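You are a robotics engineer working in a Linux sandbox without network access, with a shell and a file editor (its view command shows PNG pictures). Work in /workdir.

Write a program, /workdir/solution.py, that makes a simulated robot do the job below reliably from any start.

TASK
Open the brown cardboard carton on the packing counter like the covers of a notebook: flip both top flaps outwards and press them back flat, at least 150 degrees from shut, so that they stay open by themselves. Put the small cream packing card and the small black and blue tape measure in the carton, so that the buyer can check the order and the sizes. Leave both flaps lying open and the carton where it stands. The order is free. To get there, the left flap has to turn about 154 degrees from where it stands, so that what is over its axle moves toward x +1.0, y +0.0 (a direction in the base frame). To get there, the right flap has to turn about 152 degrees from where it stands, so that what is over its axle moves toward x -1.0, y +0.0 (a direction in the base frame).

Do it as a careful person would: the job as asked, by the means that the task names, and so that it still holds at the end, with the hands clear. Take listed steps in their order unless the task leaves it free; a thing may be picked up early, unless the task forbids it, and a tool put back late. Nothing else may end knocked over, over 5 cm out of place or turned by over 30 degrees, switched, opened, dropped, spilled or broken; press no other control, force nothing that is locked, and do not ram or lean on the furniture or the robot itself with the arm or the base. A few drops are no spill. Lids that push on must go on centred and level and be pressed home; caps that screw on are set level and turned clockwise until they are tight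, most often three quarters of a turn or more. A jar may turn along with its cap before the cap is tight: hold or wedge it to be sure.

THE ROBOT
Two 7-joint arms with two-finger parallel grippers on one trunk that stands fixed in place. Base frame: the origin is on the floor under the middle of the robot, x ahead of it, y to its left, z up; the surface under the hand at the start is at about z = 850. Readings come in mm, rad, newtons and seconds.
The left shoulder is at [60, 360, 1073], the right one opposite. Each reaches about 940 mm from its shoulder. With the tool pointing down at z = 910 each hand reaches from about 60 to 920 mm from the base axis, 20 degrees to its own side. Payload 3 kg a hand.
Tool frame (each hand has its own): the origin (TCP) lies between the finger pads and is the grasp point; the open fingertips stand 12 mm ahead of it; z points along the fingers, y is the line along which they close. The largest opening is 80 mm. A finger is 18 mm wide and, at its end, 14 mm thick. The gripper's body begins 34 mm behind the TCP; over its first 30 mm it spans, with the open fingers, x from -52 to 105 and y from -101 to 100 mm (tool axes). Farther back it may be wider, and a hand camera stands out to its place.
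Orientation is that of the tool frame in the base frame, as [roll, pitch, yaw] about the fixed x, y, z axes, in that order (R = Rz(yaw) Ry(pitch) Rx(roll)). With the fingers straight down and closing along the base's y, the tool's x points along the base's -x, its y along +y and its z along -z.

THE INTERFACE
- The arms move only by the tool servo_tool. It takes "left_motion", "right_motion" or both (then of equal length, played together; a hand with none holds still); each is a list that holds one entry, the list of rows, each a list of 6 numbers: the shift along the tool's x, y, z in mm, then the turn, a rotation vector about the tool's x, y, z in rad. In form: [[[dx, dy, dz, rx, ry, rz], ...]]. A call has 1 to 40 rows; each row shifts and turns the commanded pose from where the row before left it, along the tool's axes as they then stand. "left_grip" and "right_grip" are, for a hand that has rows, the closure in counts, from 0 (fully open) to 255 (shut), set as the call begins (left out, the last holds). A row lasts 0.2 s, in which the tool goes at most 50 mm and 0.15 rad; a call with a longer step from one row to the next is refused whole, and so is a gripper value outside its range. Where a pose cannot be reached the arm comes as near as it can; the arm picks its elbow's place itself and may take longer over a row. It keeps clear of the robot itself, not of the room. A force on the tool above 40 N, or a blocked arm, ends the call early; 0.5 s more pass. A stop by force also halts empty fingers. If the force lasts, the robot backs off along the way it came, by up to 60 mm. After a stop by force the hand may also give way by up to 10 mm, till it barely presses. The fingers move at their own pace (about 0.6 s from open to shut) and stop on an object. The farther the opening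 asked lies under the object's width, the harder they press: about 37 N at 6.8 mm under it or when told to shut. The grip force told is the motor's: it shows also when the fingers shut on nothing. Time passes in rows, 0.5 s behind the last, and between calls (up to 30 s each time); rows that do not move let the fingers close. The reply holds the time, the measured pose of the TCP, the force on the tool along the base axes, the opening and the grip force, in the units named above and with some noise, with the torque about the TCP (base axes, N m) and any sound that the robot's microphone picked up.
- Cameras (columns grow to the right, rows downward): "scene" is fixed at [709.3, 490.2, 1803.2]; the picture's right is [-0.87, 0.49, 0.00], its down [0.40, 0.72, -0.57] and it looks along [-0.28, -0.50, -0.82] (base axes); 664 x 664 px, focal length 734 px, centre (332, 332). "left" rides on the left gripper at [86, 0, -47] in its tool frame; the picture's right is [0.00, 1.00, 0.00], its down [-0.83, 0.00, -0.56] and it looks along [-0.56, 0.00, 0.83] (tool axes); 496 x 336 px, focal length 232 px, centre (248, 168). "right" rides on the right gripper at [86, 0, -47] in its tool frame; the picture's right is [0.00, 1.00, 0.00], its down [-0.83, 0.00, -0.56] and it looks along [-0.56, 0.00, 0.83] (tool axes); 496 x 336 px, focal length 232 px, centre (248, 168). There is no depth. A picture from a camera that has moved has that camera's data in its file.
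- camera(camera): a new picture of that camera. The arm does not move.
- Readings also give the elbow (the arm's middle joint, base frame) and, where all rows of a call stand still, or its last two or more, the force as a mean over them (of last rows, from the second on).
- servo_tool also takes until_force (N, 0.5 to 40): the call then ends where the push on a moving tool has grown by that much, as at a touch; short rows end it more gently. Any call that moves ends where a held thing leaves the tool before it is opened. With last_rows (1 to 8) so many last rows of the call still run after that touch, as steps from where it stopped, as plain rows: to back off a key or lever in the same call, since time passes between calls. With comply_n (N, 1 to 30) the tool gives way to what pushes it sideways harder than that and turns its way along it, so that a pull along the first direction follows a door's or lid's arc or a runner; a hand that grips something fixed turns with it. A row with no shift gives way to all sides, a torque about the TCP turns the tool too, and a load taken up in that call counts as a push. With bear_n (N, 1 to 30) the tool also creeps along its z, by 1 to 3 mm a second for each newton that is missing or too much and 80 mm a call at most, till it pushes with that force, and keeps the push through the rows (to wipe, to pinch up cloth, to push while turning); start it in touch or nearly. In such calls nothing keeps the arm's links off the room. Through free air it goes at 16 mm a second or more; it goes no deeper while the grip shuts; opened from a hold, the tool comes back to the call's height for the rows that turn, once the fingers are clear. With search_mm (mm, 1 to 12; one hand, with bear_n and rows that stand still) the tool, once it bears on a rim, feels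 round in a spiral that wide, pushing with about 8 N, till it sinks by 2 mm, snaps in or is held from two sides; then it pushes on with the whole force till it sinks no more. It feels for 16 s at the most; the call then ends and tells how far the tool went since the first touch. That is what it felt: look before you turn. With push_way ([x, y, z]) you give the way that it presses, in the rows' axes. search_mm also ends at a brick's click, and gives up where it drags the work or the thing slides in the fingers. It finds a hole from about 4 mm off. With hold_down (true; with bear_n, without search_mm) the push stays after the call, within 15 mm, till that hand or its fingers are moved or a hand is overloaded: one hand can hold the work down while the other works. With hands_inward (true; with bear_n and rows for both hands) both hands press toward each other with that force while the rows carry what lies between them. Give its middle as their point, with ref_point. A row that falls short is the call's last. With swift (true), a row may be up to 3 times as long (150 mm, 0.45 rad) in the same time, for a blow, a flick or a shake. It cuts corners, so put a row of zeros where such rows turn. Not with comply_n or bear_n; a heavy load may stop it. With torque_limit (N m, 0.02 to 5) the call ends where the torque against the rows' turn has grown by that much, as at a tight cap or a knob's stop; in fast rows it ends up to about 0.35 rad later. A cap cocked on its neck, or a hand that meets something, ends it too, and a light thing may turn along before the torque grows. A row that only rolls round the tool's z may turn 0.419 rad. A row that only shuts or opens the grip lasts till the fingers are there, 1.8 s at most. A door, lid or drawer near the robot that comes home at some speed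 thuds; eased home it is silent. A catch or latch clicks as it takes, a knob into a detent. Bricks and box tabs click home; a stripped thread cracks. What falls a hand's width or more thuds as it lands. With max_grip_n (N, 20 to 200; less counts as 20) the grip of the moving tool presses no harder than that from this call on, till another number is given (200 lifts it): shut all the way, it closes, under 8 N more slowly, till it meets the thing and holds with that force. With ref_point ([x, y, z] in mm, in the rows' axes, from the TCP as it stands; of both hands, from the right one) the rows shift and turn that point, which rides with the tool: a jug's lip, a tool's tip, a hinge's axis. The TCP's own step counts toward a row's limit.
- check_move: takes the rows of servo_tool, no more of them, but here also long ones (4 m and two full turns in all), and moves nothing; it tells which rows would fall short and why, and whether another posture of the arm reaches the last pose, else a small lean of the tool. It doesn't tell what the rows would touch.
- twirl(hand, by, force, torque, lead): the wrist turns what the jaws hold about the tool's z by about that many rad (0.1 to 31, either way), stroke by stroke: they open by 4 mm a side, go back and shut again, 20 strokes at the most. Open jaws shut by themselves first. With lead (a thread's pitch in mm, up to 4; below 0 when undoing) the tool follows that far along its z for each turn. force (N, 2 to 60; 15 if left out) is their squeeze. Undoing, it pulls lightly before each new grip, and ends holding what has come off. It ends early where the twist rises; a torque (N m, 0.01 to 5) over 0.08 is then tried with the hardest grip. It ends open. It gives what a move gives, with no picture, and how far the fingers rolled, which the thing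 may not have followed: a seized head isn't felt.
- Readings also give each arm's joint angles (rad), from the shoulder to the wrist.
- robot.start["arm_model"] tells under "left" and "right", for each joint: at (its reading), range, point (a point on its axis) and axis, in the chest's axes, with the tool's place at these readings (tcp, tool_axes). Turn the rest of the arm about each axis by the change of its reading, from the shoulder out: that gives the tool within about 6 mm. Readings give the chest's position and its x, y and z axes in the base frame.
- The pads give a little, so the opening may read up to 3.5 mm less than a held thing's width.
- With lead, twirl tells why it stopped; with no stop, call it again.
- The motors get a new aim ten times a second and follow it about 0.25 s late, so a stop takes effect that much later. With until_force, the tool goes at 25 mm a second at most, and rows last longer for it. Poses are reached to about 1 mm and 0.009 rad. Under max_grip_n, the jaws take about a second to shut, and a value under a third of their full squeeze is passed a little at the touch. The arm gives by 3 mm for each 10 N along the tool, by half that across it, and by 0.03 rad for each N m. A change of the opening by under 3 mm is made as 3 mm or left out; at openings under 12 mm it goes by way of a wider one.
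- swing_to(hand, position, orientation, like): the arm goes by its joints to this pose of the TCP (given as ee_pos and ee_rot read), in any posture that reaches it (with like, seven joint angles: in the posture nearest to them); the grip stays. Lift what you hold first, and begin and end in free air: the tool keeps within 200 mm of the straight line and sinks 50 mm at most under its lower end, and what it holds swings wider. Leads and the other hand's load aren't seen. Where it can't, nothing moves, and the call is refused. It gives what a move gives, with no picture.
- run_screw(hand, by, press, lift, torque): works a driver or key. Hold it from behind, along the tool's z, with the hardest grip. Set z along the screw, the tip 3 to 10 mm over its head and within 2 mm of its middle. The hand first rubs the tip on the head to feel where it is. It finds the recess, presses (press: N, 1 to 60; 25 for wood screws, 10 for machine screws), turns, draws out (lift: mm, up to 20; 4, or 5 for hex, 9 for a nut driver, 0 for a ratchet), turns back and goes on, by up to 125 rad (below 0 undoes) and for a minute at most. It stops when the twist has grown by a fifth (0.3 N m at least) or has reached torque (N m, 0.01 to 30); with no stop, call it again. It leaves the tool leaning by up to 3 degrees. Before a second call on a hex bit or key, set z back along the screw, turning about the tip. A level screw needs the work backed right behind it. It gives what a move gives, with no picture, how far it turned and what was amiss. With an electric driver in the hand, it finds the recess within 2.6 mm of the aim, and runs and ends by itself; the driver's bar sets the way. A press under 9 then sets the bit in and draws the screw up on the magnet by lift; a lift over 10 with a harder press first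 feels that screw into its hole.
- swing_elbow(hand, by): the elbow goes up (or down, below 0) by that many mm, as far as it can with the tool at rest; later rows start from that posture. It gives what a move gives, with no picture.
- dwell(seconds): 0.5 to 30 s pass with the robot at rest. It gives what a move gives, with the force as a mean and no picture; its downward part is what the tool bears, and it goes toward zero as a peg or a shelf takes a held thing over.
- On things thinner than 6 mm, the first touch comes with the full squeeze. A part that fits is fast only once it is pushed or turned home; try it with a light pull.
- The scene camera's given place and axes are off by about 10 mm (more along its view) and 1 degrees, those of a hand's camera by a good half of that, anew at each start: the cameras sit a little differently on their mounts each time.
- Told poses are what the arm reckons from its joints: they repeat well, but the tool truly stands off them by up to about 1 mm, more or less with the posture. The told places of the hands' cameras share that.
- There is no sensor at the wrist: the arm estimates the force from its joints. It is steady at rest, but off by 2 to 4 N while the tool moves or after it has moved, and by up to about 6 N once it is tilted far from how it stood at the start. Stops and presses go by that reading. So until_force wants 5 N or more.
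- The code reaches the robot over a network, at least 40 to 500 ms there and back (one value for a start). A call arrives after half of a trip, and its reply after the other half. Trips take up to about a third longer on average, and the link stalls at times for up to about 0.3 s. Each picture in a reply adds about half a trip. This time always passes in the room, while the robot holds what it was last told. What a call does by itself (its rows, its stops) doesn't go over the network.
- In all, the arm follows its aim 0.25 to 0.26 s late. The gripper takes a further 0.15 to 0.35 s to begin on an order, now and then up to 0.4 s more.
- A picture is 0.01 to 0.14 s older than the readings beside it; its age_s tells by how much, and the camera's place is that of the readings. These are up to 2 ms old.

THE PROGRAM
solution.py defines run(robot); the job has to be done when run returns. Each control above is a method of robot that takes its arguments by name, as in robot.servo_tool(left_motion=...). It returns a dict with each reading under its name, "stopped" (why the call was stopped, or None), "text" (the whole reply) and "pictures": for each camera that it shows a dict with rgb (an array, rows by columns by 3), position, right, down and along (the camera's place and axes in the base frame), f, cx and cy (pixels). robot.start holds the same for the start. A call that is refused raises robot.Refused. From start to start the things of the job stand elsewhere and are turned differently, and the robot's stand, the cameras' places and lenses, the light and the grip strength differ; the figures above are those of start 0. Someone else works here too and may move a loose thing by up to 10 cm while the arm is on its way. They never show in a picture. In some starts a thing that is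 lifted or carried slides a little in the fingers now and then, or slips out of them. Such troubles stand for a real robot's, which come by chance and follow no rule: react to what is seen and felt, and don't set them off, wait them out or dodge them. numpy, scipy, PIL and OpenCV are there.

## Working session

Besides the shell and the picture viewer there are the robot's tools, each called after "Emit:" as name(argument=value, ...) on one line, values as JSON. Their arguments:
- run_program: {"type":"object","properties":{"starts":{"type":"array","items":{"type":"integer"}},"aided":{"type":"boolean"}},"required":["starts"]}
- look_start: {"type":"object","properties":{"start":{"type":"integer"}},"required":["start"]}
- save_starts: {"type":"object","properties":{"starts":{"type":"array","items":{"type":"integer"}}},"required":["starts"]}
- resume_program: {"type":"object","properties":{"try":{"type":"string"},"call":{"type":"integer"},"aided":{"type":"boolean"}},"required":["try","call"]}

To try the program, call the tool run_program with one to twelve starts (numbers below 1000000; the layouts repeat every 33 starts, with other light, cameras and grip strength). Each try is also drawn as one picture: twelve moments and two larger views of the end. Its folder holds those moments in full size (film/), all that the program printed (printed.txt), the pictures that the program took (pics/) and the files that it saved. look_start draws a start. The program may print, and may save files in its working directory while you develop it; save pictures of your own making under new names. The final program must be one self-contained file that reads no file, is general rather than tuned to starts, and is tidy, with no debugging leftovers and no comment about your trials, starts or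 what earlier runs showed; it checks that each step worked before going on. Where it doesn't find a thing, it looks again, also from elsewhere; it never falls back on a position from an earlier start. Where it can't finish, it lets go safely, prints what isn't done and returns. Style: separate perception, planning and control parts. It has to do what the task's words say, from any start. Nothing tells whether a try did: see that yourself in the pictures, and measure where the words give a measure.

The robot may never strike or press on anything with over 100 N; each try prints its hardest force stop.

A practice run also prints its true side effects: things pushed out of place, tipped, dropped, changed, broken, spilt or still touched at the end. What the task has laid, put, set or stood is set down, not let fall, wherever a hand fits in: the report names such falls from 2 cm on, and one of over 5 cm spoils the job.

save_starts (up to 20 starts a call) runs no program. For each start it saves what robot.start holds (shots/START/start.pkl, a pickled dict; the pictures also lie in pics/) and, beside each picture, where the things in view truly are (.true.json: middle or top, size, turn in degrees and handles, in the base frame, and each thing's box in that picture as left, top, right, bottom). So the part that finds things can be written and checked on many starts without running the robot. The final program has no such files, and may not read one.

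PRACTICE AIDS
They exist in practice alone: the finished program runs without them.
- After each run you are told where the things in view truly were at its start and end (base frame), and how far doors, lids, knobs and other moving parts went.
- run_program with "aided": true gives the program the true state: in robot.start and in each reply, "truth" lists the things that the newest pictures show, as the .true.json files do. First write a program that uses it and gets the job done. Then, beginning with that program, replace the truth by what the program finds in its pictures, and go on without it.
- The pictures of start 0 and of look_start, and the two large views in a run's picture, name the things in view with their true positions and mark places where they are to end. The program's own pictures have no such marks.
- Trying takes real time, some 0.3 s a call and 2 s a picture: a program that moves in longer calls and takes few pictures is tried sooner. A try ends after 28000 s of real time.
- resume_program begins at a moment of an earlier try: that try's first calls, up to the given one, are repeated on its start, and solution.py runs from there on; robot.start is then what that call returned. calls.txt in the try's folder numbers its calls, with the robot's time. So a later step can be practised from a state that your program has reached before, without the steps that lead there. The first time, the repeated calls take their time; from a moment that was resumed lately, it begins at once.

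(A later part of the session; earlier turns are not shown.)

```bash
cd /workdir; cat dev/src/11_things.py dev/src/12_room.py
```

```text
def warmth(view):
    """High on cardboard and on the card; linear in the colours, so that blur does not shift its edges."""
    return view.colour[..., 1] - view.colour[..., 2]


def cardboard(view):
    red, green, blue = np.moveaxis(view.colour, 2, 0)
    return ramp((red - blue) / (red + 0.12), 0.12, 0.5) * ramp((green - blue) / (red + 0.12), 0.02, 0.1)


def unlettered(image):
    return cv2.morphologyEx(image, cv2.MORPH_CLOSE, np.ones((5, 5)))


def cream(view):
    red, green, blue = np.moveaxis(view.colour, 2, 0)
    yellowish = ramp((green - blue) / (green + 0.05), 0.015, 0.06) * ramp(blue / (red + 0.01), 0.55, 0.7)
    return unlettered(yellowish * ramp(green, 0.35, 0.55))


def card_tone(view, card):
    """High on a card that lies about here; low on the white counter, and on the darker floor of its own hue."""
    green = view.colour[..., 1]
    paper = np.clip(np.percentile(sample(green, view.project(patch(card.hull())[None])), 75), 0.6, 1.2)
    return 1.6 * unlettered(warmth(view) * ramp(green / paper, 0.5, 0.85))


def lettering(view, card):
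    """High all over the written part of a card that lies about here; it shows even where glare takes the colour."""
    green, size = view.colour[..., 1], int(20 * view.pixels_per_mm(card.middle)) | 1
    paper = cv2.morphologyEx(green, cv2.MORPH_CLOSE, np.ones((size // 3 + 1,) * 2))
    ink = ramp(paper - green, 0.06, 0.18) * ramp(paper, 0.8, 0.95)
    return cv2.morphologyEx(ink, cv2.MORPH_CLOSE, cv2.getStructuringElement(cv2.MORPH_ELLIPSE, (size, size)))


def shaded_cream(view):
    """High on the card even in the carton's shade, where the cardboard is dark brown."""
    red, green, blue = np.moveaxis(view.colour, 2, 0)
    pale = ramp(blue / (red + 0.02), 0.45, 0.6) * ramp(green / (red + 0.02), 0.7, 0.8)
    return pale * ramp(blue / (red + 0.02), 0.97, 0.9) * ramp(green, 0.08, 0.14)


def yellow(view):
    red, green, blue = np.moveaxis(view.colour, 2, 0)
    return ramp(green / (red + 0.02), 0.72, 0.78) * ramp(blue / (red + 0.02), 0.65, 0.45)


def black_or_blue(view):
    red, _, blue = np.moveaxis(view.colour, 2, 0)
    return ramp(red, 0.7, 0.2) * ramp((red - blue) / (red + 0.12), 0.35, 0.15)


def grey_or_blue(view):
    """High on the tape measure in the carton's shade, where all else is brown, red or yellow."""
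    red, _, blue = np.moveaxis(view.colour, 2, 0)
    return ramp(red, 0.6, 0.4) * ramp(blue / (red + 0.01), 0.65, 0.8)


def blueness(view):
    red, _, blue = np.moveaxis(view.colour, 2, 0)
    return ramp((blue - red) / (blue + 0.1), 0.15, 0.35)


def silhouette(view, hull):
    """Points along the outline of a convex body, as weights on its corners, and the outline's normals there."""
    pixels = view.project(hull)
    ring = cv2.convexHull(pixels.astype(np.float32), returnPoints=False)[:, 0]
    corners, weights, normals = np.eye(len(hull)), [], []
    for i, j in zip(ring, np.roll(ring, -1)):
        fewest = np.sqrt(np.linalg.norm(hull[j] - hull[i]))
        count = int(np.clip(np.linalg.norm(pixels[j] - pixels[i]) / 8, fewest, 3 * fewest))
        part = (np.arange(count)[:, None] + 0.5) / count
        weights.append((1 - part) * corners[i] + part * corners[j])
        normals.append(np.tile(unit(pixels[j] - pixels[i] + 1e-9)[::-1] * [1, -1], (count, 1)))
    return np.concatenate(weights), np.concatenate(normals)


def across_outline(view, image, points, normals, steps):
    """The image at these steps (in pixels) out from each point of an outline, and which points are in view."""
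    lines = view.project(points)[:, None] + normals[:, None] * steps[:, None]
    return sample(image, lines), sample(view.clear, lines).min(1) > 0.99


def stands_out(views, images, hull, margin, shifts=np.zeros((1, 3))):
    """For each shift of a body: by how much the images are higher just inside of its outline than just outside."""
    total, count = 0.0, 10
    for view, image in zip(views, images):
        weights, normals = silhouette(view, hull)
        steps = np.array([-1, 1]) * max(margin * view.pixels_per_mm(hull.mean(0)), 2.0)
        points = (weights @ hull + shifts[:, None]).reshape(-1, 3)
        values, seen = across_outline(view, image, points, np.tile(normals, (len(shifts), 1)), steps)
        total = total + ((values[:, 0] - values[:, 1]) * seen).reshape(len(shifts), -1).sum(1)
        count = count + seen.reshape(len(shifts), -1).sum(1)
    return total / count


def edge_offsets(view, image, points, normals, reach):
    """How far out from each point the image falls off, whether it does, and whether the point is in view."""
    reach = np.ceil(max(reach * view.pixels_per_mm(points.mean(0)), 2.0))
    steps = np.arange(-reach - 2, reach + 2.1, 0.5)
    profile, seen = across_outline(view, image, points, normals, steps)
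    fall = profile[:, :-8] - profile[:, 8:]
    best = np.argmax(fall * (1 - 0.2 * np.abs(steps[4:-4]) / reach), axis=1)
    window = profile[np.arange(len(points))[:, None], best[:, None] + np.arange(9)]
    drops = np.maximum(window[:, :-1] - window[:, 1:], 0) + 1e-6
    offsets = steps[best] + drops @ (np.arange(8) + 0.5) * 0.5 / drops.sum(1)
    return offsets, seen & (window[:, 0] - window[:, -1] > np.maximum(0.35 * window[:, 0], 0.03)), seen


def fit_outline(views, images, guess, spreads, hulls_of, reaches, fewest=30):
    """Change the fields of `guess` that `spreads` names, till its outline lies on the images' edges.

    Gives the result and the share of its outline's points in view (`fewest` at least) that lie on an edge.
    """
    first, spread = np.array([getattr(guess, name) for name in spreads]), np.array(list(spreads.values()))

    def model(scaled):
        return replace(guess, **dict(zip(spreads, first + scaled * spread)))

    def misses(scaled, targets):
        hulls = hulls_of(model(scaled))
        return np.concatenate([scaled] + [np.sum((view.project(weights @ hulls[part]) - pixels) * normals, axis=1)
                                          for view, part, weights, pixels, normals in targets])

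    scaled = np.zeros(len(spreads))
    for reach in reaches:
        targets, in_view = [], 0
        for (view, image), (part, hull) in itertools.product(zip(views, images), enumerate(hulls_of(model(scaled)))):
            weights, normals = silhouette(view, hull)
            offsets, found, seen = edge_offsets(view, image, weights @ hull, normals, reach)
            pixels = view.project(weights @ hull) + offsets[:, None] * normals
            targets.append((view, part, weights[found], pixels[found], normals[found]))
            in_view += seen.sum()
        scaled = least_squares(misses, scaled, args=(targets,), loss="cauchy", f_scale=reach / 5).x
    tolerance = max(1.5, 3.0 * max(view.pixels_per_mm(hulls_of(guess)[0].mean(0)) for view in views))
    return model(scaled), np.sum(np.abs(misses(scaled, targets)[len(spreads):]) < tolerance) / max(in_view, fewest)


def level_grid(low, high, pitch, z):
    x, y = np.meshgrid(np.arange(low[0], high[0], pitch), np.arange(low[1], high[1], pitch), indexing="ij")
    return np.stack([x, y, np.full(x.shape, z)], axis=-1)


def blobs(views, images, low, high, z, least_width):
    """The patches that the images agree on at a height, each as x, y, short side, long side, yaw of the short side."""
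    pitch = 3.0
    grid = level_grid(low, high, pitch, z)
    total, count = 0.0, 0.0
    for view, image in zip(views, images):
        pixels = view.project(grid)
        seen = sample(view.clear, pixels) > 0.99
        total, count = total + sample(image, pixels) * seen, count + seen
    mask = ndimage.binary_closing(total > 0.55 * np.maximum(count, 1), iterations=3)
    labels, number = ndimage.label(ndimage.binary_opening(mask, iterations=int(least_width / pitch / 2)))
    result = []
    for label in range(1, number + 1):
        (x, y), (a, b), angle = cv2.minAreaRect(grid[labels == label][:, :2].astype(np.float32))
        result.append((x, y, min(a, b), max(a, b), folded(deg(angle) + (np.pi / 2 if a > b else 0))))
    return result


def best_fit(fits, least_support):
    thing, support = max(fits, key=lambda fit: fit[1], default=(None, 0.0))
    return thing if support > least_support else None


def colour_share(views, colour, points, if_hidden):
    """How much of what the views show of these points has a colour."""
    coloured, seen = 3.0 * if_hidden, 3.0
    for view in views:
        pixels = view.project(points[None])
        clear = sample(view.clear, pixels)
        coloured, seen = coloured + np.sum(clear * (sample(colour(view), pixels) > 0.3)), seen + clear.sum()
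    return coloured / seen


def fit_carton(views, guess):
    """One view cannot tell the flaps' angles well, so it leaves them as they are."""
    images, spreads = [warmth(view) for view in views], {"x": 30, "y": 30, "yaw": 0.2}
    if len(views) > 1:
        spreads.update(plus_angle=0.3, minus_angle=0.3)
        for side in (-1, 1):
            angles = np.append(guess.angle(side), deg(np.arange(0, 171, 5)))
            flaps = [guess.with_angle(side, angle).flap(side) for angle in angles]
            scores = np.concatenate([stands_out(views, images, flap, 8.0) for flap in flaps])
            if scores.max() > max(1.3 * scores[0], 0.08):
                guess = guess.with_angle(side, angles[scores.argmax()])
    carton, support = fit_outline(views, images, guess, spreads, lambda carton: carton.hulls()[1:], (16, 8, 4, 4))
    brown = min(colour_share(views, cardboard, patch(carton.flap(side), 30.0), 1) for side in (-1, 1))
    return carton, support * min(brown / 0.6, 1.0)


def brown_patches(views):
    patches = blobs(views, [cardboard(view) for view in views], (100, -700), (1150, 800), HINGE + 8, 40)
    return sorted((patch for patch in patches if patch[3] > 250), key=lambda patch: -patch[2] * patch[3])


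def find_carton(views, scene=None, last=None):
    """The carton with its flaps' angles: near where it was last seen, or else wherever it stands."""
    carton = best_fit([fit_carton(views, last)], 0.55) if last else None
    if carton or len(views) < 2:
        return carton
    guesses = []
    for x, y, _, _, yaw in brown_patches(views):
        yaws = (last.yaw, last.yaw + folded(yaw - last.yaw)) if last else (yaw,)
        shifts = np.arange(-1.5, 1.6, 0.25) * FLAP_WIDTH if last else (0,)
        guesses += [Carton(*(np.array([x, y]) + shift * heading(yaw)[:2]), yaw, 0.2, 0.2)
                    for yaw, shift in itertools.product(yaws, shifts)]
    return best_fit([fit_carton(views, guess) for guess in guesses], 0.55)


def places(views, scene):
    """Where a loose thing may lie, as views, corners and height: in or on the carton, and on the counter."""
    middle = scene.carton.middle[:2]
    around = [view.without(scene.carton.hulls()) for view in views]
    return [(views, middle - 300, middle + 300, SHIRTS), (around, (scene.edge, -900), (scene.wall, 900), TOP)]


def fit_card(views, images, guess, hull_of=Card.hull):
    spreads = {"x": 30, "y": 30, "yaw": 0.3}
    card, support = fit_outline(views, images, guess, spreads, lambda card: [hull_of(card)], (18, 9, 4, 4))
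    return replace(card, yaw=folded(card.yaw)), support


def fit_lying_card(views, guess, carton):
    if guess.level == SHIRTS:
        return fit_card(views, [cream(view) for view in views], guess, lambda card: carton.draped(card.hull()))
    fits = [fit_card(views, [card_tone(view, guess) for view in views], guess)]
    if fits[0][1] < 0.6:
        fits.append(fit_card(views, [lettering(view, guess) for view in views], guess, partial(Card.hull, margin=6.5)))
    return max(fits, key=lambda fit: fit[1])


def card_guesses(views, low, high, level):
    patches = blobs(views, [cream(view) for view in views], low, high, level, 25)
    return [Card(x, y, yaw, level) for x, y, short, long, yaw in patches if 70 < long < 170 and short < 110]


def search_card(views, scene):
    for some, low, high, level in places(views, scene):
        for guess in card_guesses(some, low, high, level):
            if scene.carton.bears(guess) if level == SHIRTS else not scene.carton.holds(guess):
                card, support = fit_lying_card(some, guess, scene.carton)
                if max(colour_share([view], cream, patch(card.hull()), 0) for view in some) > 0.45:
                    yield card, support


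def search_ends(views, carton, ends, colour, length, faces):
    """Places between the shirts and an end wall, each with how much more of a colour it shows than the rest there.

    A face is `length` long, and reaches from its low edge to its high one, which are given along the carton and up.
    """
    across = np.arange(-108, 109, 4.0)
    for view in views:
        image = colour(view)
        for end, face in itertools.product(ends, faces):
            points = np.array([[carton.point(part, end * along, FLOOR + up) for part in across]
                               for along, up in np.linspace(*face, 5)])
            pixels = view.project(points)
            entry = end * carton.local(view.on_level(pixels, SHIRTS + 4))[..., 1]
            seen = sample(view.clear, pixels) * (entry > SHIRTS_HALF_LENGTH + 2) * (entry < HALF_LENGTH - 7)
            shown = sample(image, pixels) * seen
            for middle in across[np.abs(across) < HALF_WIDTH - length / 2]:
                within = np.abs(across - middle) < length / 2
                score = shown[:, within].sum() / max(seen[:, within].sum(), 2.2 * within.sum())
                score -= (shown[:, ~within].sum() + 1) / (seen[:, ~within].sum() + 2)
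                yield carton.point(middle, end * END_PLACE, 0)[:2], score


def standing_cards(views, scene):
    """In an end of the carton, the card leans on the wall, stands upright, or leans on the shirts."""
    faces = [((160, 28), (174, 58)), ((155, 35), (159, 70)), ((150, 35), (141, 65))]
    for place, score in search_ends(views, scene.carton, scene.free_ends("tape"), shaded_cream, CARD_LENGTH, faces):
        yield Card(*place, scene.carton.yaw + np.pi / 2, FLOOR), score


def card_near(views, scene, place):
    return best_fit([fit_lying_card(views, place, scene.carton)], 0.6)


def find_card(views, scene, last=None):
    """The card: near where it is expected, or else wherever it is, even if glare hides it in most of the views."""
    standing = best_fit(standing_cards(views, scene), 0.5)
    return (last and (standing if last.level == FLOOR else card_near(views, scene, last))
            or best_fit(search_card(views, scene), 0.5)
            or best_fit([fit for view in views for fit in search_card([view], scene)], 0.65)
            or standing)


def find_held_card(view, pose):
    """The corners, in the tool frame, of the card in the fingers of a hand at this pose; or None."""
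    between_pads = Pose(pose.position, np.roll(pose.axes, 1, axis=1))
    views = [view.without(pose.placed(hand_corners(SHUT))).within(between_pads)]
    guesses = [replace(guess, yaw=guess.yaw + twist) for guess in card_guesses(views, (-100, -170), (170, 170), 0.0)
               for twist in deg([0, -25, 25, 90])]
    fits = [fit_card(views, [cream(view)], guess) for guess in guesses]
    card = best_fit([fit for fit in fits if fit[0].gaps(np.zeros((1, 3))) < 15], 0.6)
    return card and np.roll(card.hull(), -1, axis=1)


def fit_tape(views, images, guess):
    spreads = {"x": 30, "y": 30, "yaw": 0.5}
    return fit_outline(views, images, guess, spreads, lambda tape: [tape.hull()], (8, 5, 4, 4), fewest=20)


def shows_blue(views, tape):
    points = tape.middle + (tape.hull() - tape.middle) * np.linspace(0.1, 1, 10)[:, None, None]
    return max(sample(blueness(view), view.project(points)).mean() for view in views) > 0.02


def best_outline(views, images, seed):
    """The place near a seed, and the yaw, at which the tape measure's outline stands out the most."""
    shifts = level_grid((-30, -30), (31, 31), 5.0, 0.0).reshape(-1, 3)
    tapes = [replace(seed, yaw=yaw) for yaw in deg(np.arange(0, 180 if seed.upright else 360, 15))]
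    scores = np.array([stands_out(views, images, tape.hull(), 5.0, shifts) for tape in tapes])
    tape, shift = np.unravel_index(scores.argmax(), scores.shape)
    return replace(tapes[tape], x=seed.x + shifts[shift, 0], y=seed.y + shifts[shift, 1])


def standing_tapes(views, scene):
    """In an end of the carton, the round top of the tape measure shows."""
    ends, top = scene.free_ends("card"), ((152, 60), (172, 60))
    for place, score in search_ends(views, scene.carton, ends, grey_or_blue, TAPE_LENGTH - 10, [top]):
        yield Tape(*place, scene.carton.yaw, FLOOR, True), score


def search_tape(views, scene, last):
    """The tape measure on the counter or on the shirts: near where it is expected, or else wherever it is."""
    images, found = [black_or_blue(view) for view in views], []
    solid = [ramp(image, 0.1, 0.7) for image in images]

    def showing(tape, masked):
        hidden = [scene.carton.may_hide(tape.middle, view.position) for view in views]
        return [part if hide else view for view, part, hide in zip(views, masked, hidden)]

    for masked, low, high, level in places(views, scene):
        seeds = []
        for upright in (True, False):
            patches = blobs(masked, solid, low, high, Tape(0, 0, 0, level, upright).middle[2], 15)
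            seeds += [Tape(x, y, yaw, level, upright) for x, y, _, long, yaw in patches if 35 < long < 130]
        seeds = [seed for seed in seeds if shows_blue(masked, seed)]
        if last and last.level == level:
            if tape := best_fit([fit_tape(showing(last, masked), images, last)], 0.8):
                return tape
            seeds += [replace(last, upright=upright) for upright in (True, False)]
        for seed in seeds:
            some = showing(seed, masked)
            tape, support = fit_tape(some, images, best_outline(some, images, seed))
            found.append((tape, support * stands_out(some, images, tape.hull(), 4.0)[0]))
    return best_fit(found, 0.22)


def find_tape(views, scene, last=None):
    standing = best_fit(standing_tapes(views, scene), 0.65)
    return last and last.level == FLOOR and standing or search_tape(views, scene, last) or standing


def find_bottle(views, scene, last=None):
    """The bottle, if it stands upright: by its yellow cap."""
    images = [yellow(view) for view in views]
    patches = blobs(views, images, (scene.edge, -900), (scene.wall, 900), Bottle(0, 0).middle[2], 12)
    fits = [fit_outline(views, [warmth(view) for view in views], Bottle(x, y), {"x": 20, "y": 20},
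                        lambda bottle: [bottle.hull()], (12, 6, 3)) for x, y, _, long, _ in patches if long < 110]
    return best_fit([fit for fit in fits if stands_out(views, images, fit[0].hull(), 5.0) > 0.35], 0.5)


FINDERS = {"carton": find_carton, "tape": find_tape, "card": find_card, "bottle": find_bottle}


def find_counter(views):
    """The x of the counter's front edge and of the wall behind it, or None."""
    pitch = 2.0
    grid = level_grid((150, -650), (1250, 500), pitch, TOP)
    steps, ridges = [], []
    for view in views:
        pixels = view.project(grid)
        seen = ndimage.minimum_filter1d(sample(view.clear, pixels), 15, axis=0) > 0.99
        level = np.log(sample(view.colour.mean(2), pixels) + 0.1)
        step = ndimage.gaussian_filter1d(level, 1.0, axis=0, order=1)
        ridge = ndimage.gaussian_filter1d(level, 2.0, axis=0, order=2)
        steps.append(np.where(seen, np.clip(step, -0.03, 0.03), np.nan))
        ridges.append(np.where(seen, np.clip(ridge, -0.004, 0.004), np.nan))
    x = grid[:, 0, 0]

    def profile(images):
        stack = np.concatenate(images, axis=1)
        return np.nansum(stack, axis=1) / (np.isfinite(stack).sum(1) + 100)

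    front = profile(steps) * (x < 650)
    if front.max() < 0.008:
        return None
    near = np.abs(x - x[front.argmax()]) <= 3 * pitch
    edge = np.average(x[near], weights=np.maximum(front[near] - 0.5 * front.max(), 0))
    return edge, x[np.argmax(profile(ridges) * (x > edge + 400))]


def agreement(views, images, grid):
    """How well the fine detail of the images matches at each point of a level grid."""
    total, own, count = 0.0, 0.0, 0.0
    for view, image in zip(views, images):
        pixels = view.project(grid)
        seen = cv2.blur(sample(view.clear, pixels), (9, 9)) > 0.99
        detail = sample(image, pixels)
        detail -= cv2.blur(detail, (7, 7))
        detail *= (seen / np.sqrt(cv2.blur((detail ** 2).sum(2), (7, 7)) + 0.02 ** 2))[..., None]
        total, own, count = total + detail, own + (detail ** 2).sum(2), count + seen
    shared = cv2.blur((total ** 2).sum(2) - own, (7, 7)) / np.maximum(count * (count - 1), 1)
    return np.where(count >= 3, shared - 0.6 / np.maximum(count, 1), 0).astype(np.float32)


def find_clutter(views, edge, wall):
    """Points on what stands on the counter: where the views agree, and most see nothing better along their rays."""
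    pitch, low = 3.0, np.array([edge + 10, -750])
    floor = np.array([(x, y, TOP) for x in (edge - 250, edge + 4) for y in (-250, 250)])
    views = [view.without([floor + (view.position[1] + y) * LEFT for y in (-450, 0, 450)]) for view in views]
    grids = [level_grid(low, (wall - 20, 800), pitch, z) for z in TOP + np.arange(0, 250, 8.0)]
    light_and_hue = np.array([[0.33, 0.7], [0.33, 0], [0.33, -0.7]], np.float32)
    images = [np.log(view.colour + 0.15) @ light_and_hue for view in views]
    scores = [agreement(views, images, grid) for grid in grids]
    points = np.concatenate([grid[score > 0.2] for grid, score in zip(grids, scores)])
    values = np.concatenate([score[score > 0.2] for score in scores])
    votes = np.zeros(len(points))
    for view in views:
        rows, columns = view.clear.shape
        pixels = np.mgrid[:columns:2, :rows:2].T
        best = np.max([sample(score, (view.on_level(pixels, grid[0, 0, 2])[..., 1::-1] - low[::-1]) / pitch)
                       for grid, score in zip(grids, scores)], axis=0)
        at = (view.project(points) / 2).T[::-1]
        rival = ndimage.map_coordinates(best * view.clear[::2, ::2], at, order=1)
        votes += (rival > 0) * np.where(values > 0.85 * rival, 1.0, -2.0)
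    points = points[(votes > 0) & (points[:, 2] > TOP + 10)]
    return points[cKDTree(points).query_ball_point(points, 14.0, return_length=True) >= 18]


def find_marks(views, edge, wall):
    """Points where most views show detail on the plain counter, as on things too low to count as clutter."""
    grid, count, marked = level_grid((edge + 14, -800), (wall - 20, 800), 3.0, TOP + 2), 0, 0
    for view in views:
        pixels = view.project(grid)
        seen = cv2.blur(sample(view.clear, pixels), (7, 7)) > 0.99
        slope = ndimage.gaussian_gradient_magnitude(np.log(sample(view.colour.mean(2), pixels) + 0.1), 1.0)
        count, marked = count + seen, marked + (seen & (slope > 0.025))
    return grid[::2, ::2][(marked > 0.65 * np.maximum(count, 2))[::2, ::2]]


def foreign(points, scene):
    """The points that belong to none of the things of the job."""
    other = np.any(np.abs(scene.carton.local(points)) > np.array([HALF_WIDTH, HALF_LENGTH]) + 22, axis=1)
    if scene.tape:
        other &= np.linalg.norm((points - scene.tape.middle)[:, :2], axis=1) > 52
    if scene.bottle:
        ahead, aside, _ = (points - scene.bottle.middle).T
        other &= np.hypot(np.minimum(ahead, 0), aside) > BOTTLE_RADIUS + 20     # what shows through it misleads
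    if scene.card:
        other &= scene.card.gaps(points) > 10
    return points[other]


def columns_under(points):
    tops = {}
    for x, y, z in points:
        cell = (round(x / 12) * 12, round(y / 12) * 12)
        tops[cell] = max(z, tops.get(cell, TOP))
    return np.array([(x, y, z) for (x, y), top in tops.items() for z in np.arange(top, TOP, -25)]).reshape(-1, 3)
```

```bash
cd /workdir; cat dev/debug.py dev/rp.py dev/t45.py dev/t46.py dev/t37.py dev/ls.py dev/sub.py
```

```text
# ---- dev only
import time as _time, os as _os
np.set_printoptions(precision=1, suppress=True, linewidth=200)
_LOG=open('log.txt','w'); _TR={}; _N=Counter()
def _log(*a): print(*a,file=_LOG,flush=True)
class _Robot:
    def __init__(s,r): s.r=r; s.start=r.start; s.Refused=r.Refused; s.note(r.start); s.t=0
    def note(s,rep):
        t=rep.get('truth')
        if t:
            for x in (t.get('things',t) if isinstance(t,dict) else t): _TR[x['name']]=x
    def __getattr__(s,name):
        def call(**k):
            _N['all']+=1; rep=getattr(s.r,name)(**k); s.note(rep); _N[name]+=1
            if name=='check_move':
                if 'fall short' in rep['text']: _log('      check',rep['text'].split('(',1)[-1][:90].replace('\n',' '))
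            elif name!='camera':
                hs=[h for h in HANDS if h+'_motion' in k or k.get('hand')==h]
                if len(hs)==1:
                    h=hs[0]; _log('      #%d %5.1f %s'%(_N['all'],rep['time'],h[0]),len(k.get(h+'_motion',[[]])[0]),np.array(rep[h+'_ee_pos']),'F',rep[h+'_ft_force'],'w',rep[h+'_gripper_width'],'q',np.array(rep[h+'_joint angles']),'ez',rep[h+'_elbow'][2],(rep['stopped'] or '')[:110],*[x for x in rep if 'sound' in x and rep[x]])
            return rep
        return call
def _T(k):
    r=[t for n,t in _TR.items() if k in n]; return r[0] if r else None
import pickle as _pk, dataclasses as _dc
_REC=[]
_view=Arms.view
def _v(self,hand,reply):
    v=_view(self,hand,reply); v.tag=(_N['camera'],hand,self.opening(hand)); v.arms=self; return v
Arms.view=_v
def _plain(x):
    if _dc.is_dataclass(x): return (type(x).__name__,{f.name:_plain(getattr(x,f.name)) for f in _dc.fields(x)})
    return x
def _rec(name,views,a,r):
    _REC.append(dict(fn=name,views=[v.tag+tuple(v.arms.lenses[v.hand]) for v in views],args=[_plain(x) for x in a],res=_plain(r),truth=copy.deepcopy(_TR)))
def _wrap(name):
    f=globals()[name]
    def g(views,*a):
        t0=_time.time(); r=f(views,*a); s=''; _rec(name,views,a,r)
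        if r and name=='find_carton':
            s=np.array([r.x,r.y,*np.degrees([r.yaw,r.plus_angle,r.minus_angle])]); t=_T('carton')
            if t: s=f"{s} err {np.array([r.x-t['centre'][0],r.y-t['centre'][1],np.degrees(folded(r.yaw-deg(t['yaw'])))])} true {_T('left flap')['now']} {_T('right flap')['now']}"
        elif r and name=='find_bottle':
            t=_T('water bottle'); s=f"{r.middle[:2]} true {t and (t['centre'],t['tilt'])}"
        elif r:
            t=_T('packing card' if name=='find_card' else 'tape measure'); s=f"{r.middle} {np.degrees(r.yaw):.0f} {getattr(r,'upright','')}"
            if t: s+=f" err {np.array([*(r.middle-t['centre']),np.degrees(folded(r.yaw-deg(t['yaw']+90*(name=='find_card'))))])}"
        _log('   ','[%d]'%(len(_REC)-1),name,len(views),s or None,'%.1fs'%(_time.time()-t0)); return r
    globals()[name]=g
for _n in ('find_carton','find_card','find_tape','find_bottle'): _wrap(_n)
FINDERS.update(tape=find_tape,card=find_card,carton=find_carton,bottle=find_bottle)
_fh=find_held_card
def find_held_card(view,pose):
    r=_fh(view,pose); held=scooped_card(1); k=_T('packing card')
    _REC.append(dict(fn='find_held_card',views=[view.tag+tuple(view.arms.lenses[view.hand])],args=[tuple(pose),held],res=r,truth=copy.deepcopy(_TR)))
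    f=lambda h:(pose.placed(h).mean(0),np.round(pose.placed(h)[:,2].min(),1))
    _log('    [%d] held'%(len(_REC)-1),'seen',*(f(r) if r is not None else [None]),'true',k and (k['centre'],k['foot_top_z'][0])); return r
_choose=Job.choose
def _c(self,plans,load=None):
    t0=_time.time(); p,r=_choose(self,plans,load); _log('    plan',p.hand,p.start.position,'z',np.round(p.start.axes[:,2],2).tolist(),'cost %.0f room %.0f open %.0f'%(p.cost,p.room,p.opening),'%.1fs'%(_time.time()-t0)); return p,r
Job.choose=_c
for _n in ('open_flap','put_tape','put_card','wipe_card','take_stock','shift_bottle'):
    def _mk(n,f):
        def g(self,*a,**k):
            _log(n,*a)
            try: return f(self,*a,**k)
            except Setback as e: _log('  SETBACK',e); raise
        return g
    setattr(Job,_n,_mk(_n,getattr(Job,_n)))
_grip=Arms.grip
def _g(self,hand,opening):
    def show(tag):
        rep=self.robot.r.camera(camera='scene'); self.robot.note(rep); _N['camera']+=1; k=_T('packing card'); _log('    card',tag,k['centre'],k['tilt'],k['foot_top_z'])
    card=opening==AJAR and _TR and self.opening(hand)<5
    if card: show('before')
    _grip(self,hand,opening)
    if card: show('after')
Arms.grip=_g
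_mv=Arms.move
def _m(self,hand,path,step=FAST,*a,**k):
    if _TR and len(path)==1 and step==SLOW and 8<self.opening(hand)<16:
        for p in path:
            _mv(self,hand,[p],step,*a,**k); rep=self.robot.r.camera(camera='scene'); self.robot.note(rep); _N['camera']+=1; c=_T('packing card'); _log('    card out',c['centre'],c['tilt'],c['foot_top_z'])
    else: _mv(self,hand,path,step,*a,**k)
Arms.move=_m
_run=run
def run(robot):
    t0=_time.time()
    try: _run(_Robot(robot))
    finally: _pk.dump(_REC,open('rec.pkl','wb'))
    _log('END',dict(_N),'%.0fs'%(_time.time()-t0))
import glob,time,sys,pickle,os
os.chdir('/workdir/dev')
exec(''.join(open(f).read() for f in sorted(glob.glob('src/[012]*.py'))))
import vis
np.set_printoptions(precision=1,suppress=True,linewidth=200)
def T(tr,k):
    r=[t for n,t in tr.items() if k in n]; return r[0] if r else None
def unplain(x):
    if isinstance(x,tuple) and len(x)==2 and isinstance(x[0],str) and x[0]=='Scene': x[1].setdefault('shoulders',None); x[1].setdefault('unseen',set())
    if isinstance(x,tuple) and len(x)==2 and isinstance(x[1],dict): return globals()[x[0]](**{k:unplain(v) for k,v in x[1].items()})
    return x
def rundir(n): return n if os.path.isdir(n) else '../runs/'+n
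def recs(d): return pickle.load(open(rundir(d)+'/rec.pkl','rb'))
def picfile(d,n,h):
    fs=sorted(glob.glob(rundir(d)+'/pics/*.png')); return f'{rundir(d)}/pics/000_{h}.png' if n==0 else [f for f in fs if '/000_' not in f][n-1]
def getviews(d,r): return [View(vis.load(picfile(d,f,h)),h,o,Lens(m,t)) for f,h,o,m,t in r['views']]
def get(d,i):
    r=recs(d)[i]; return getviews(d,r),[unplain(a) for a in r['args']],r
def draw(v,hulls,col=(0,255,0),im=None,s=2):
    if im is None: im=cv2.resize(np.clip(v.rgb,0,255).astype(np.uint8),None,fx=s,fy=s)
    for h in hulls:
        p=((v.project(h)+.5)*s-.5); cv2.polylines(im,[cv2.convexHull(np.clip(p,-1e4,1e4).astype(np.int32))],True,col,1)
    return im
import sys; args=sys.argv[1:]; sys.argv=sys.argv[:1]
exec(open('/workdir/dev/t37.py').read())
def show(s,d):
    sc=first_scene(d); out=[]
    if getattr(sc,'bottle',None) is None:
        b=[r for r in recs(d) if r['fn']=='find_bottle' and r['res']]
        if b: sc.bottle=unplain(b[0]['res']); sc.bottle=bottle_goal(sc) or sc.bottle
    for order in [(1,),(-1,),(1,-1),(-1,1)]:
        state,c=sc,[]
        for side in order:
            c.append(best_price(state,flap_plans(state,side))); state=replace(state,carton=state.carton.with_angle(side,FLAP_FLAT))
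            c.append(max(0,180-np.linalg.norm((patch(state.carton.flap(side))-sc.tape.middle)[:,:2],axis=1).min()))
        c.append(best_price(state,tape_picks(state))); out.append('%s %4.0f %s'%(order,sum(c),[int(x) for x in c]))
    print(s,' | '.join(out),flush=True)
if args[0] in '01':
    for s,d in ALL[int(args[0])::2]: show(s,d)
else:
    for d in args: show(d,d)
import sys; args=sys.argv[1:]; sys.argv=sys.argv[:1]
exec(open('/workdir/dev/t37.py').read())
sc0=first_scene(args[0])
for order in [(1,),(-1,),(1,-1)]:
    sc=copy.copy(sc0)
    for side in order: sc.carton=sc.carton.with_angle(side,FLAP_FLAT)
    print(order)
    gs=sorted((g for g in tape_grasps(sc) if g.room>0),key=lambda p:price(sc,p))
    for g in gs[:6]:
        q=min([*tape_slots(sc,g,sc.tape,end_costs(sc)),*tape_rests(sc,g,sc.tape)],key=lambda p:price(sc,p))
        p=g.legs[1][0]; R=lambda pl:max(wrist_distance(x,SH[pl.hand]) for x in pl.path)
        print('  ',g.hand,'o%.0f h%.0f z'%(g.opening,p.position[2]-850),np.round(p.axes[:,2],2).tolist(),'room %.0f reach %.0f price %.0f'%(g.room,R(g),price(sc,g)),'->',q.goal.level,sc.carton.local(q.goal.middle),'room %.0f reach %.0f cost %.0f price %.0f'%(q.room,R(q),q.cost,price(sc,q)))
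exec(open('/workdir/dev/t13.py').read())
import dataclasses as dc
def first_scene(d):
    f=f'/tmp/sc0_{d}.pkl'
    if os.path.exists(f): return unplain(pickle.load(open(f,'rb')))
    sc=scene_of(d)
    pl=lambda x:(type(x).__name__,{f.name:pl(getattr(x,f.name)) for f in dc.fields(x)}) if dc.is_dataclass(x) else x
    pickle.dump(pl(sc),open(f,'wb')); return sc
ALL=sorted({int(d.split('start')[1])%33:os.path.basename(d) for d in sorted(glob.glob('../runs/024_*')+glob.glob('../runs/039_*')+glob.glob('../runs/04[2-7]_*')) if os.path.exists(d+'/rec.pkl') and os.path.getsize(d+'/rec.pkl')>20000}.items())
if len(sys.argv)>1:
  for s,d in ALL[int(sys.argv[1])::2]:
    try: sc=first_scene(d)
    except Exception as e: print(s,d,'?',repr(e)[:50]); continue
    t=time.time(); order=flaps_before_tape(sc,[1,-1]); t=time.time()-t
    for side in order: sc.carton=sc.carton.with_angle(side,FLAP_FLAT)
    def best(stow):
        ps=sorted(tape_picks(sc,stow),key=lambda p:price(sc,p))
        if not ps: return 'none',None
        p=ps[0]; g=p.legs[1][0]
        q=min([*tape_slots(sc,p,sc.tape,end_costs(sc)),*tape_rests(sc,p,sc.tape)],key=lambda p:price(sc,p))
        return '%s o%.0f h%.0f lean%3.0f room%3.0f price%4.0f -> %s end %2.0f room%3.0f price%4.0f'%(p.hand[0],p.opening,g.position[2]-sc.tape.level,np.degrees(np.arcsin(g.axes[2,0])),p.room,price(sc,p),'SLOT' if q.goal.level==FLOOR else 'rest',np.sign(sc.carton.local(q.goal.middle)[1]),q.room,price(sc,q)),q
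    out,q=best(False)
    if q and q.goal.level!=FLOOR:
        sc.tape=q.goal; sc.carton=sc.carton.with_angle(1,FLAP_FLAT).with_angle(-1,FLAP_FLAT); out+='  THEN '+best(True)[0]
    print('%2d'%s,order,'%.0fs'%t,out,flush=True)
import sys,glob,re
for n in sys.argv[1:]:
  for d in sorted(glob.glob('/workdir/runs/'+n+'*')):
    print('==',d.split('/')[-1]); chk=0
    for l in open(d+'/log.txt'):
        l=l.rstrip()
        if l.startswith('      check'): chk+=1; continue
        if l.startswith('      #'): continue
        m=re.search(r'(find_\w+) .*err \[(.*?)\]',l)
        if m:
            e=[abs(float(x)) for x in m[2].split()]
            bad=max(e[:2])>(3.5 if 'tape' not in l else 5) or e[-1]>(8 if 'tape' in l else 3)
            t=re.search(r'\[([^\[]*)\] err .* true (\S+) (\S+)',l)
            if t:
                a=sorted(map(float,t[1].split()[-2:])); b=sorted(map(float,t.groups()[1:])); bad|=max(abs(a[0]-b[0]),abs(a[1]-b[1]))>4
            if not bad: continue
        if l.startswith('take_stock'): continue
        if l.startswith('    plan'):
            c=float(re.search(r'cost (\S+)',l)[1]); r=float(re.search(r'room (\S+)',l)[1])
            if not chk and r>=10 and c<150: continue
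        print(re.sub(r' +',' ',l)[:150],f'<{chk} checks failed>' if chk else ''); chk=0
def sub(f,a,b):
    f='/workdir/dev/'+f; s=open(f).read(); assert s.count(a)==1,(f,a,s.count(a)); open(f,'w').write(s.replace(a,b))
```

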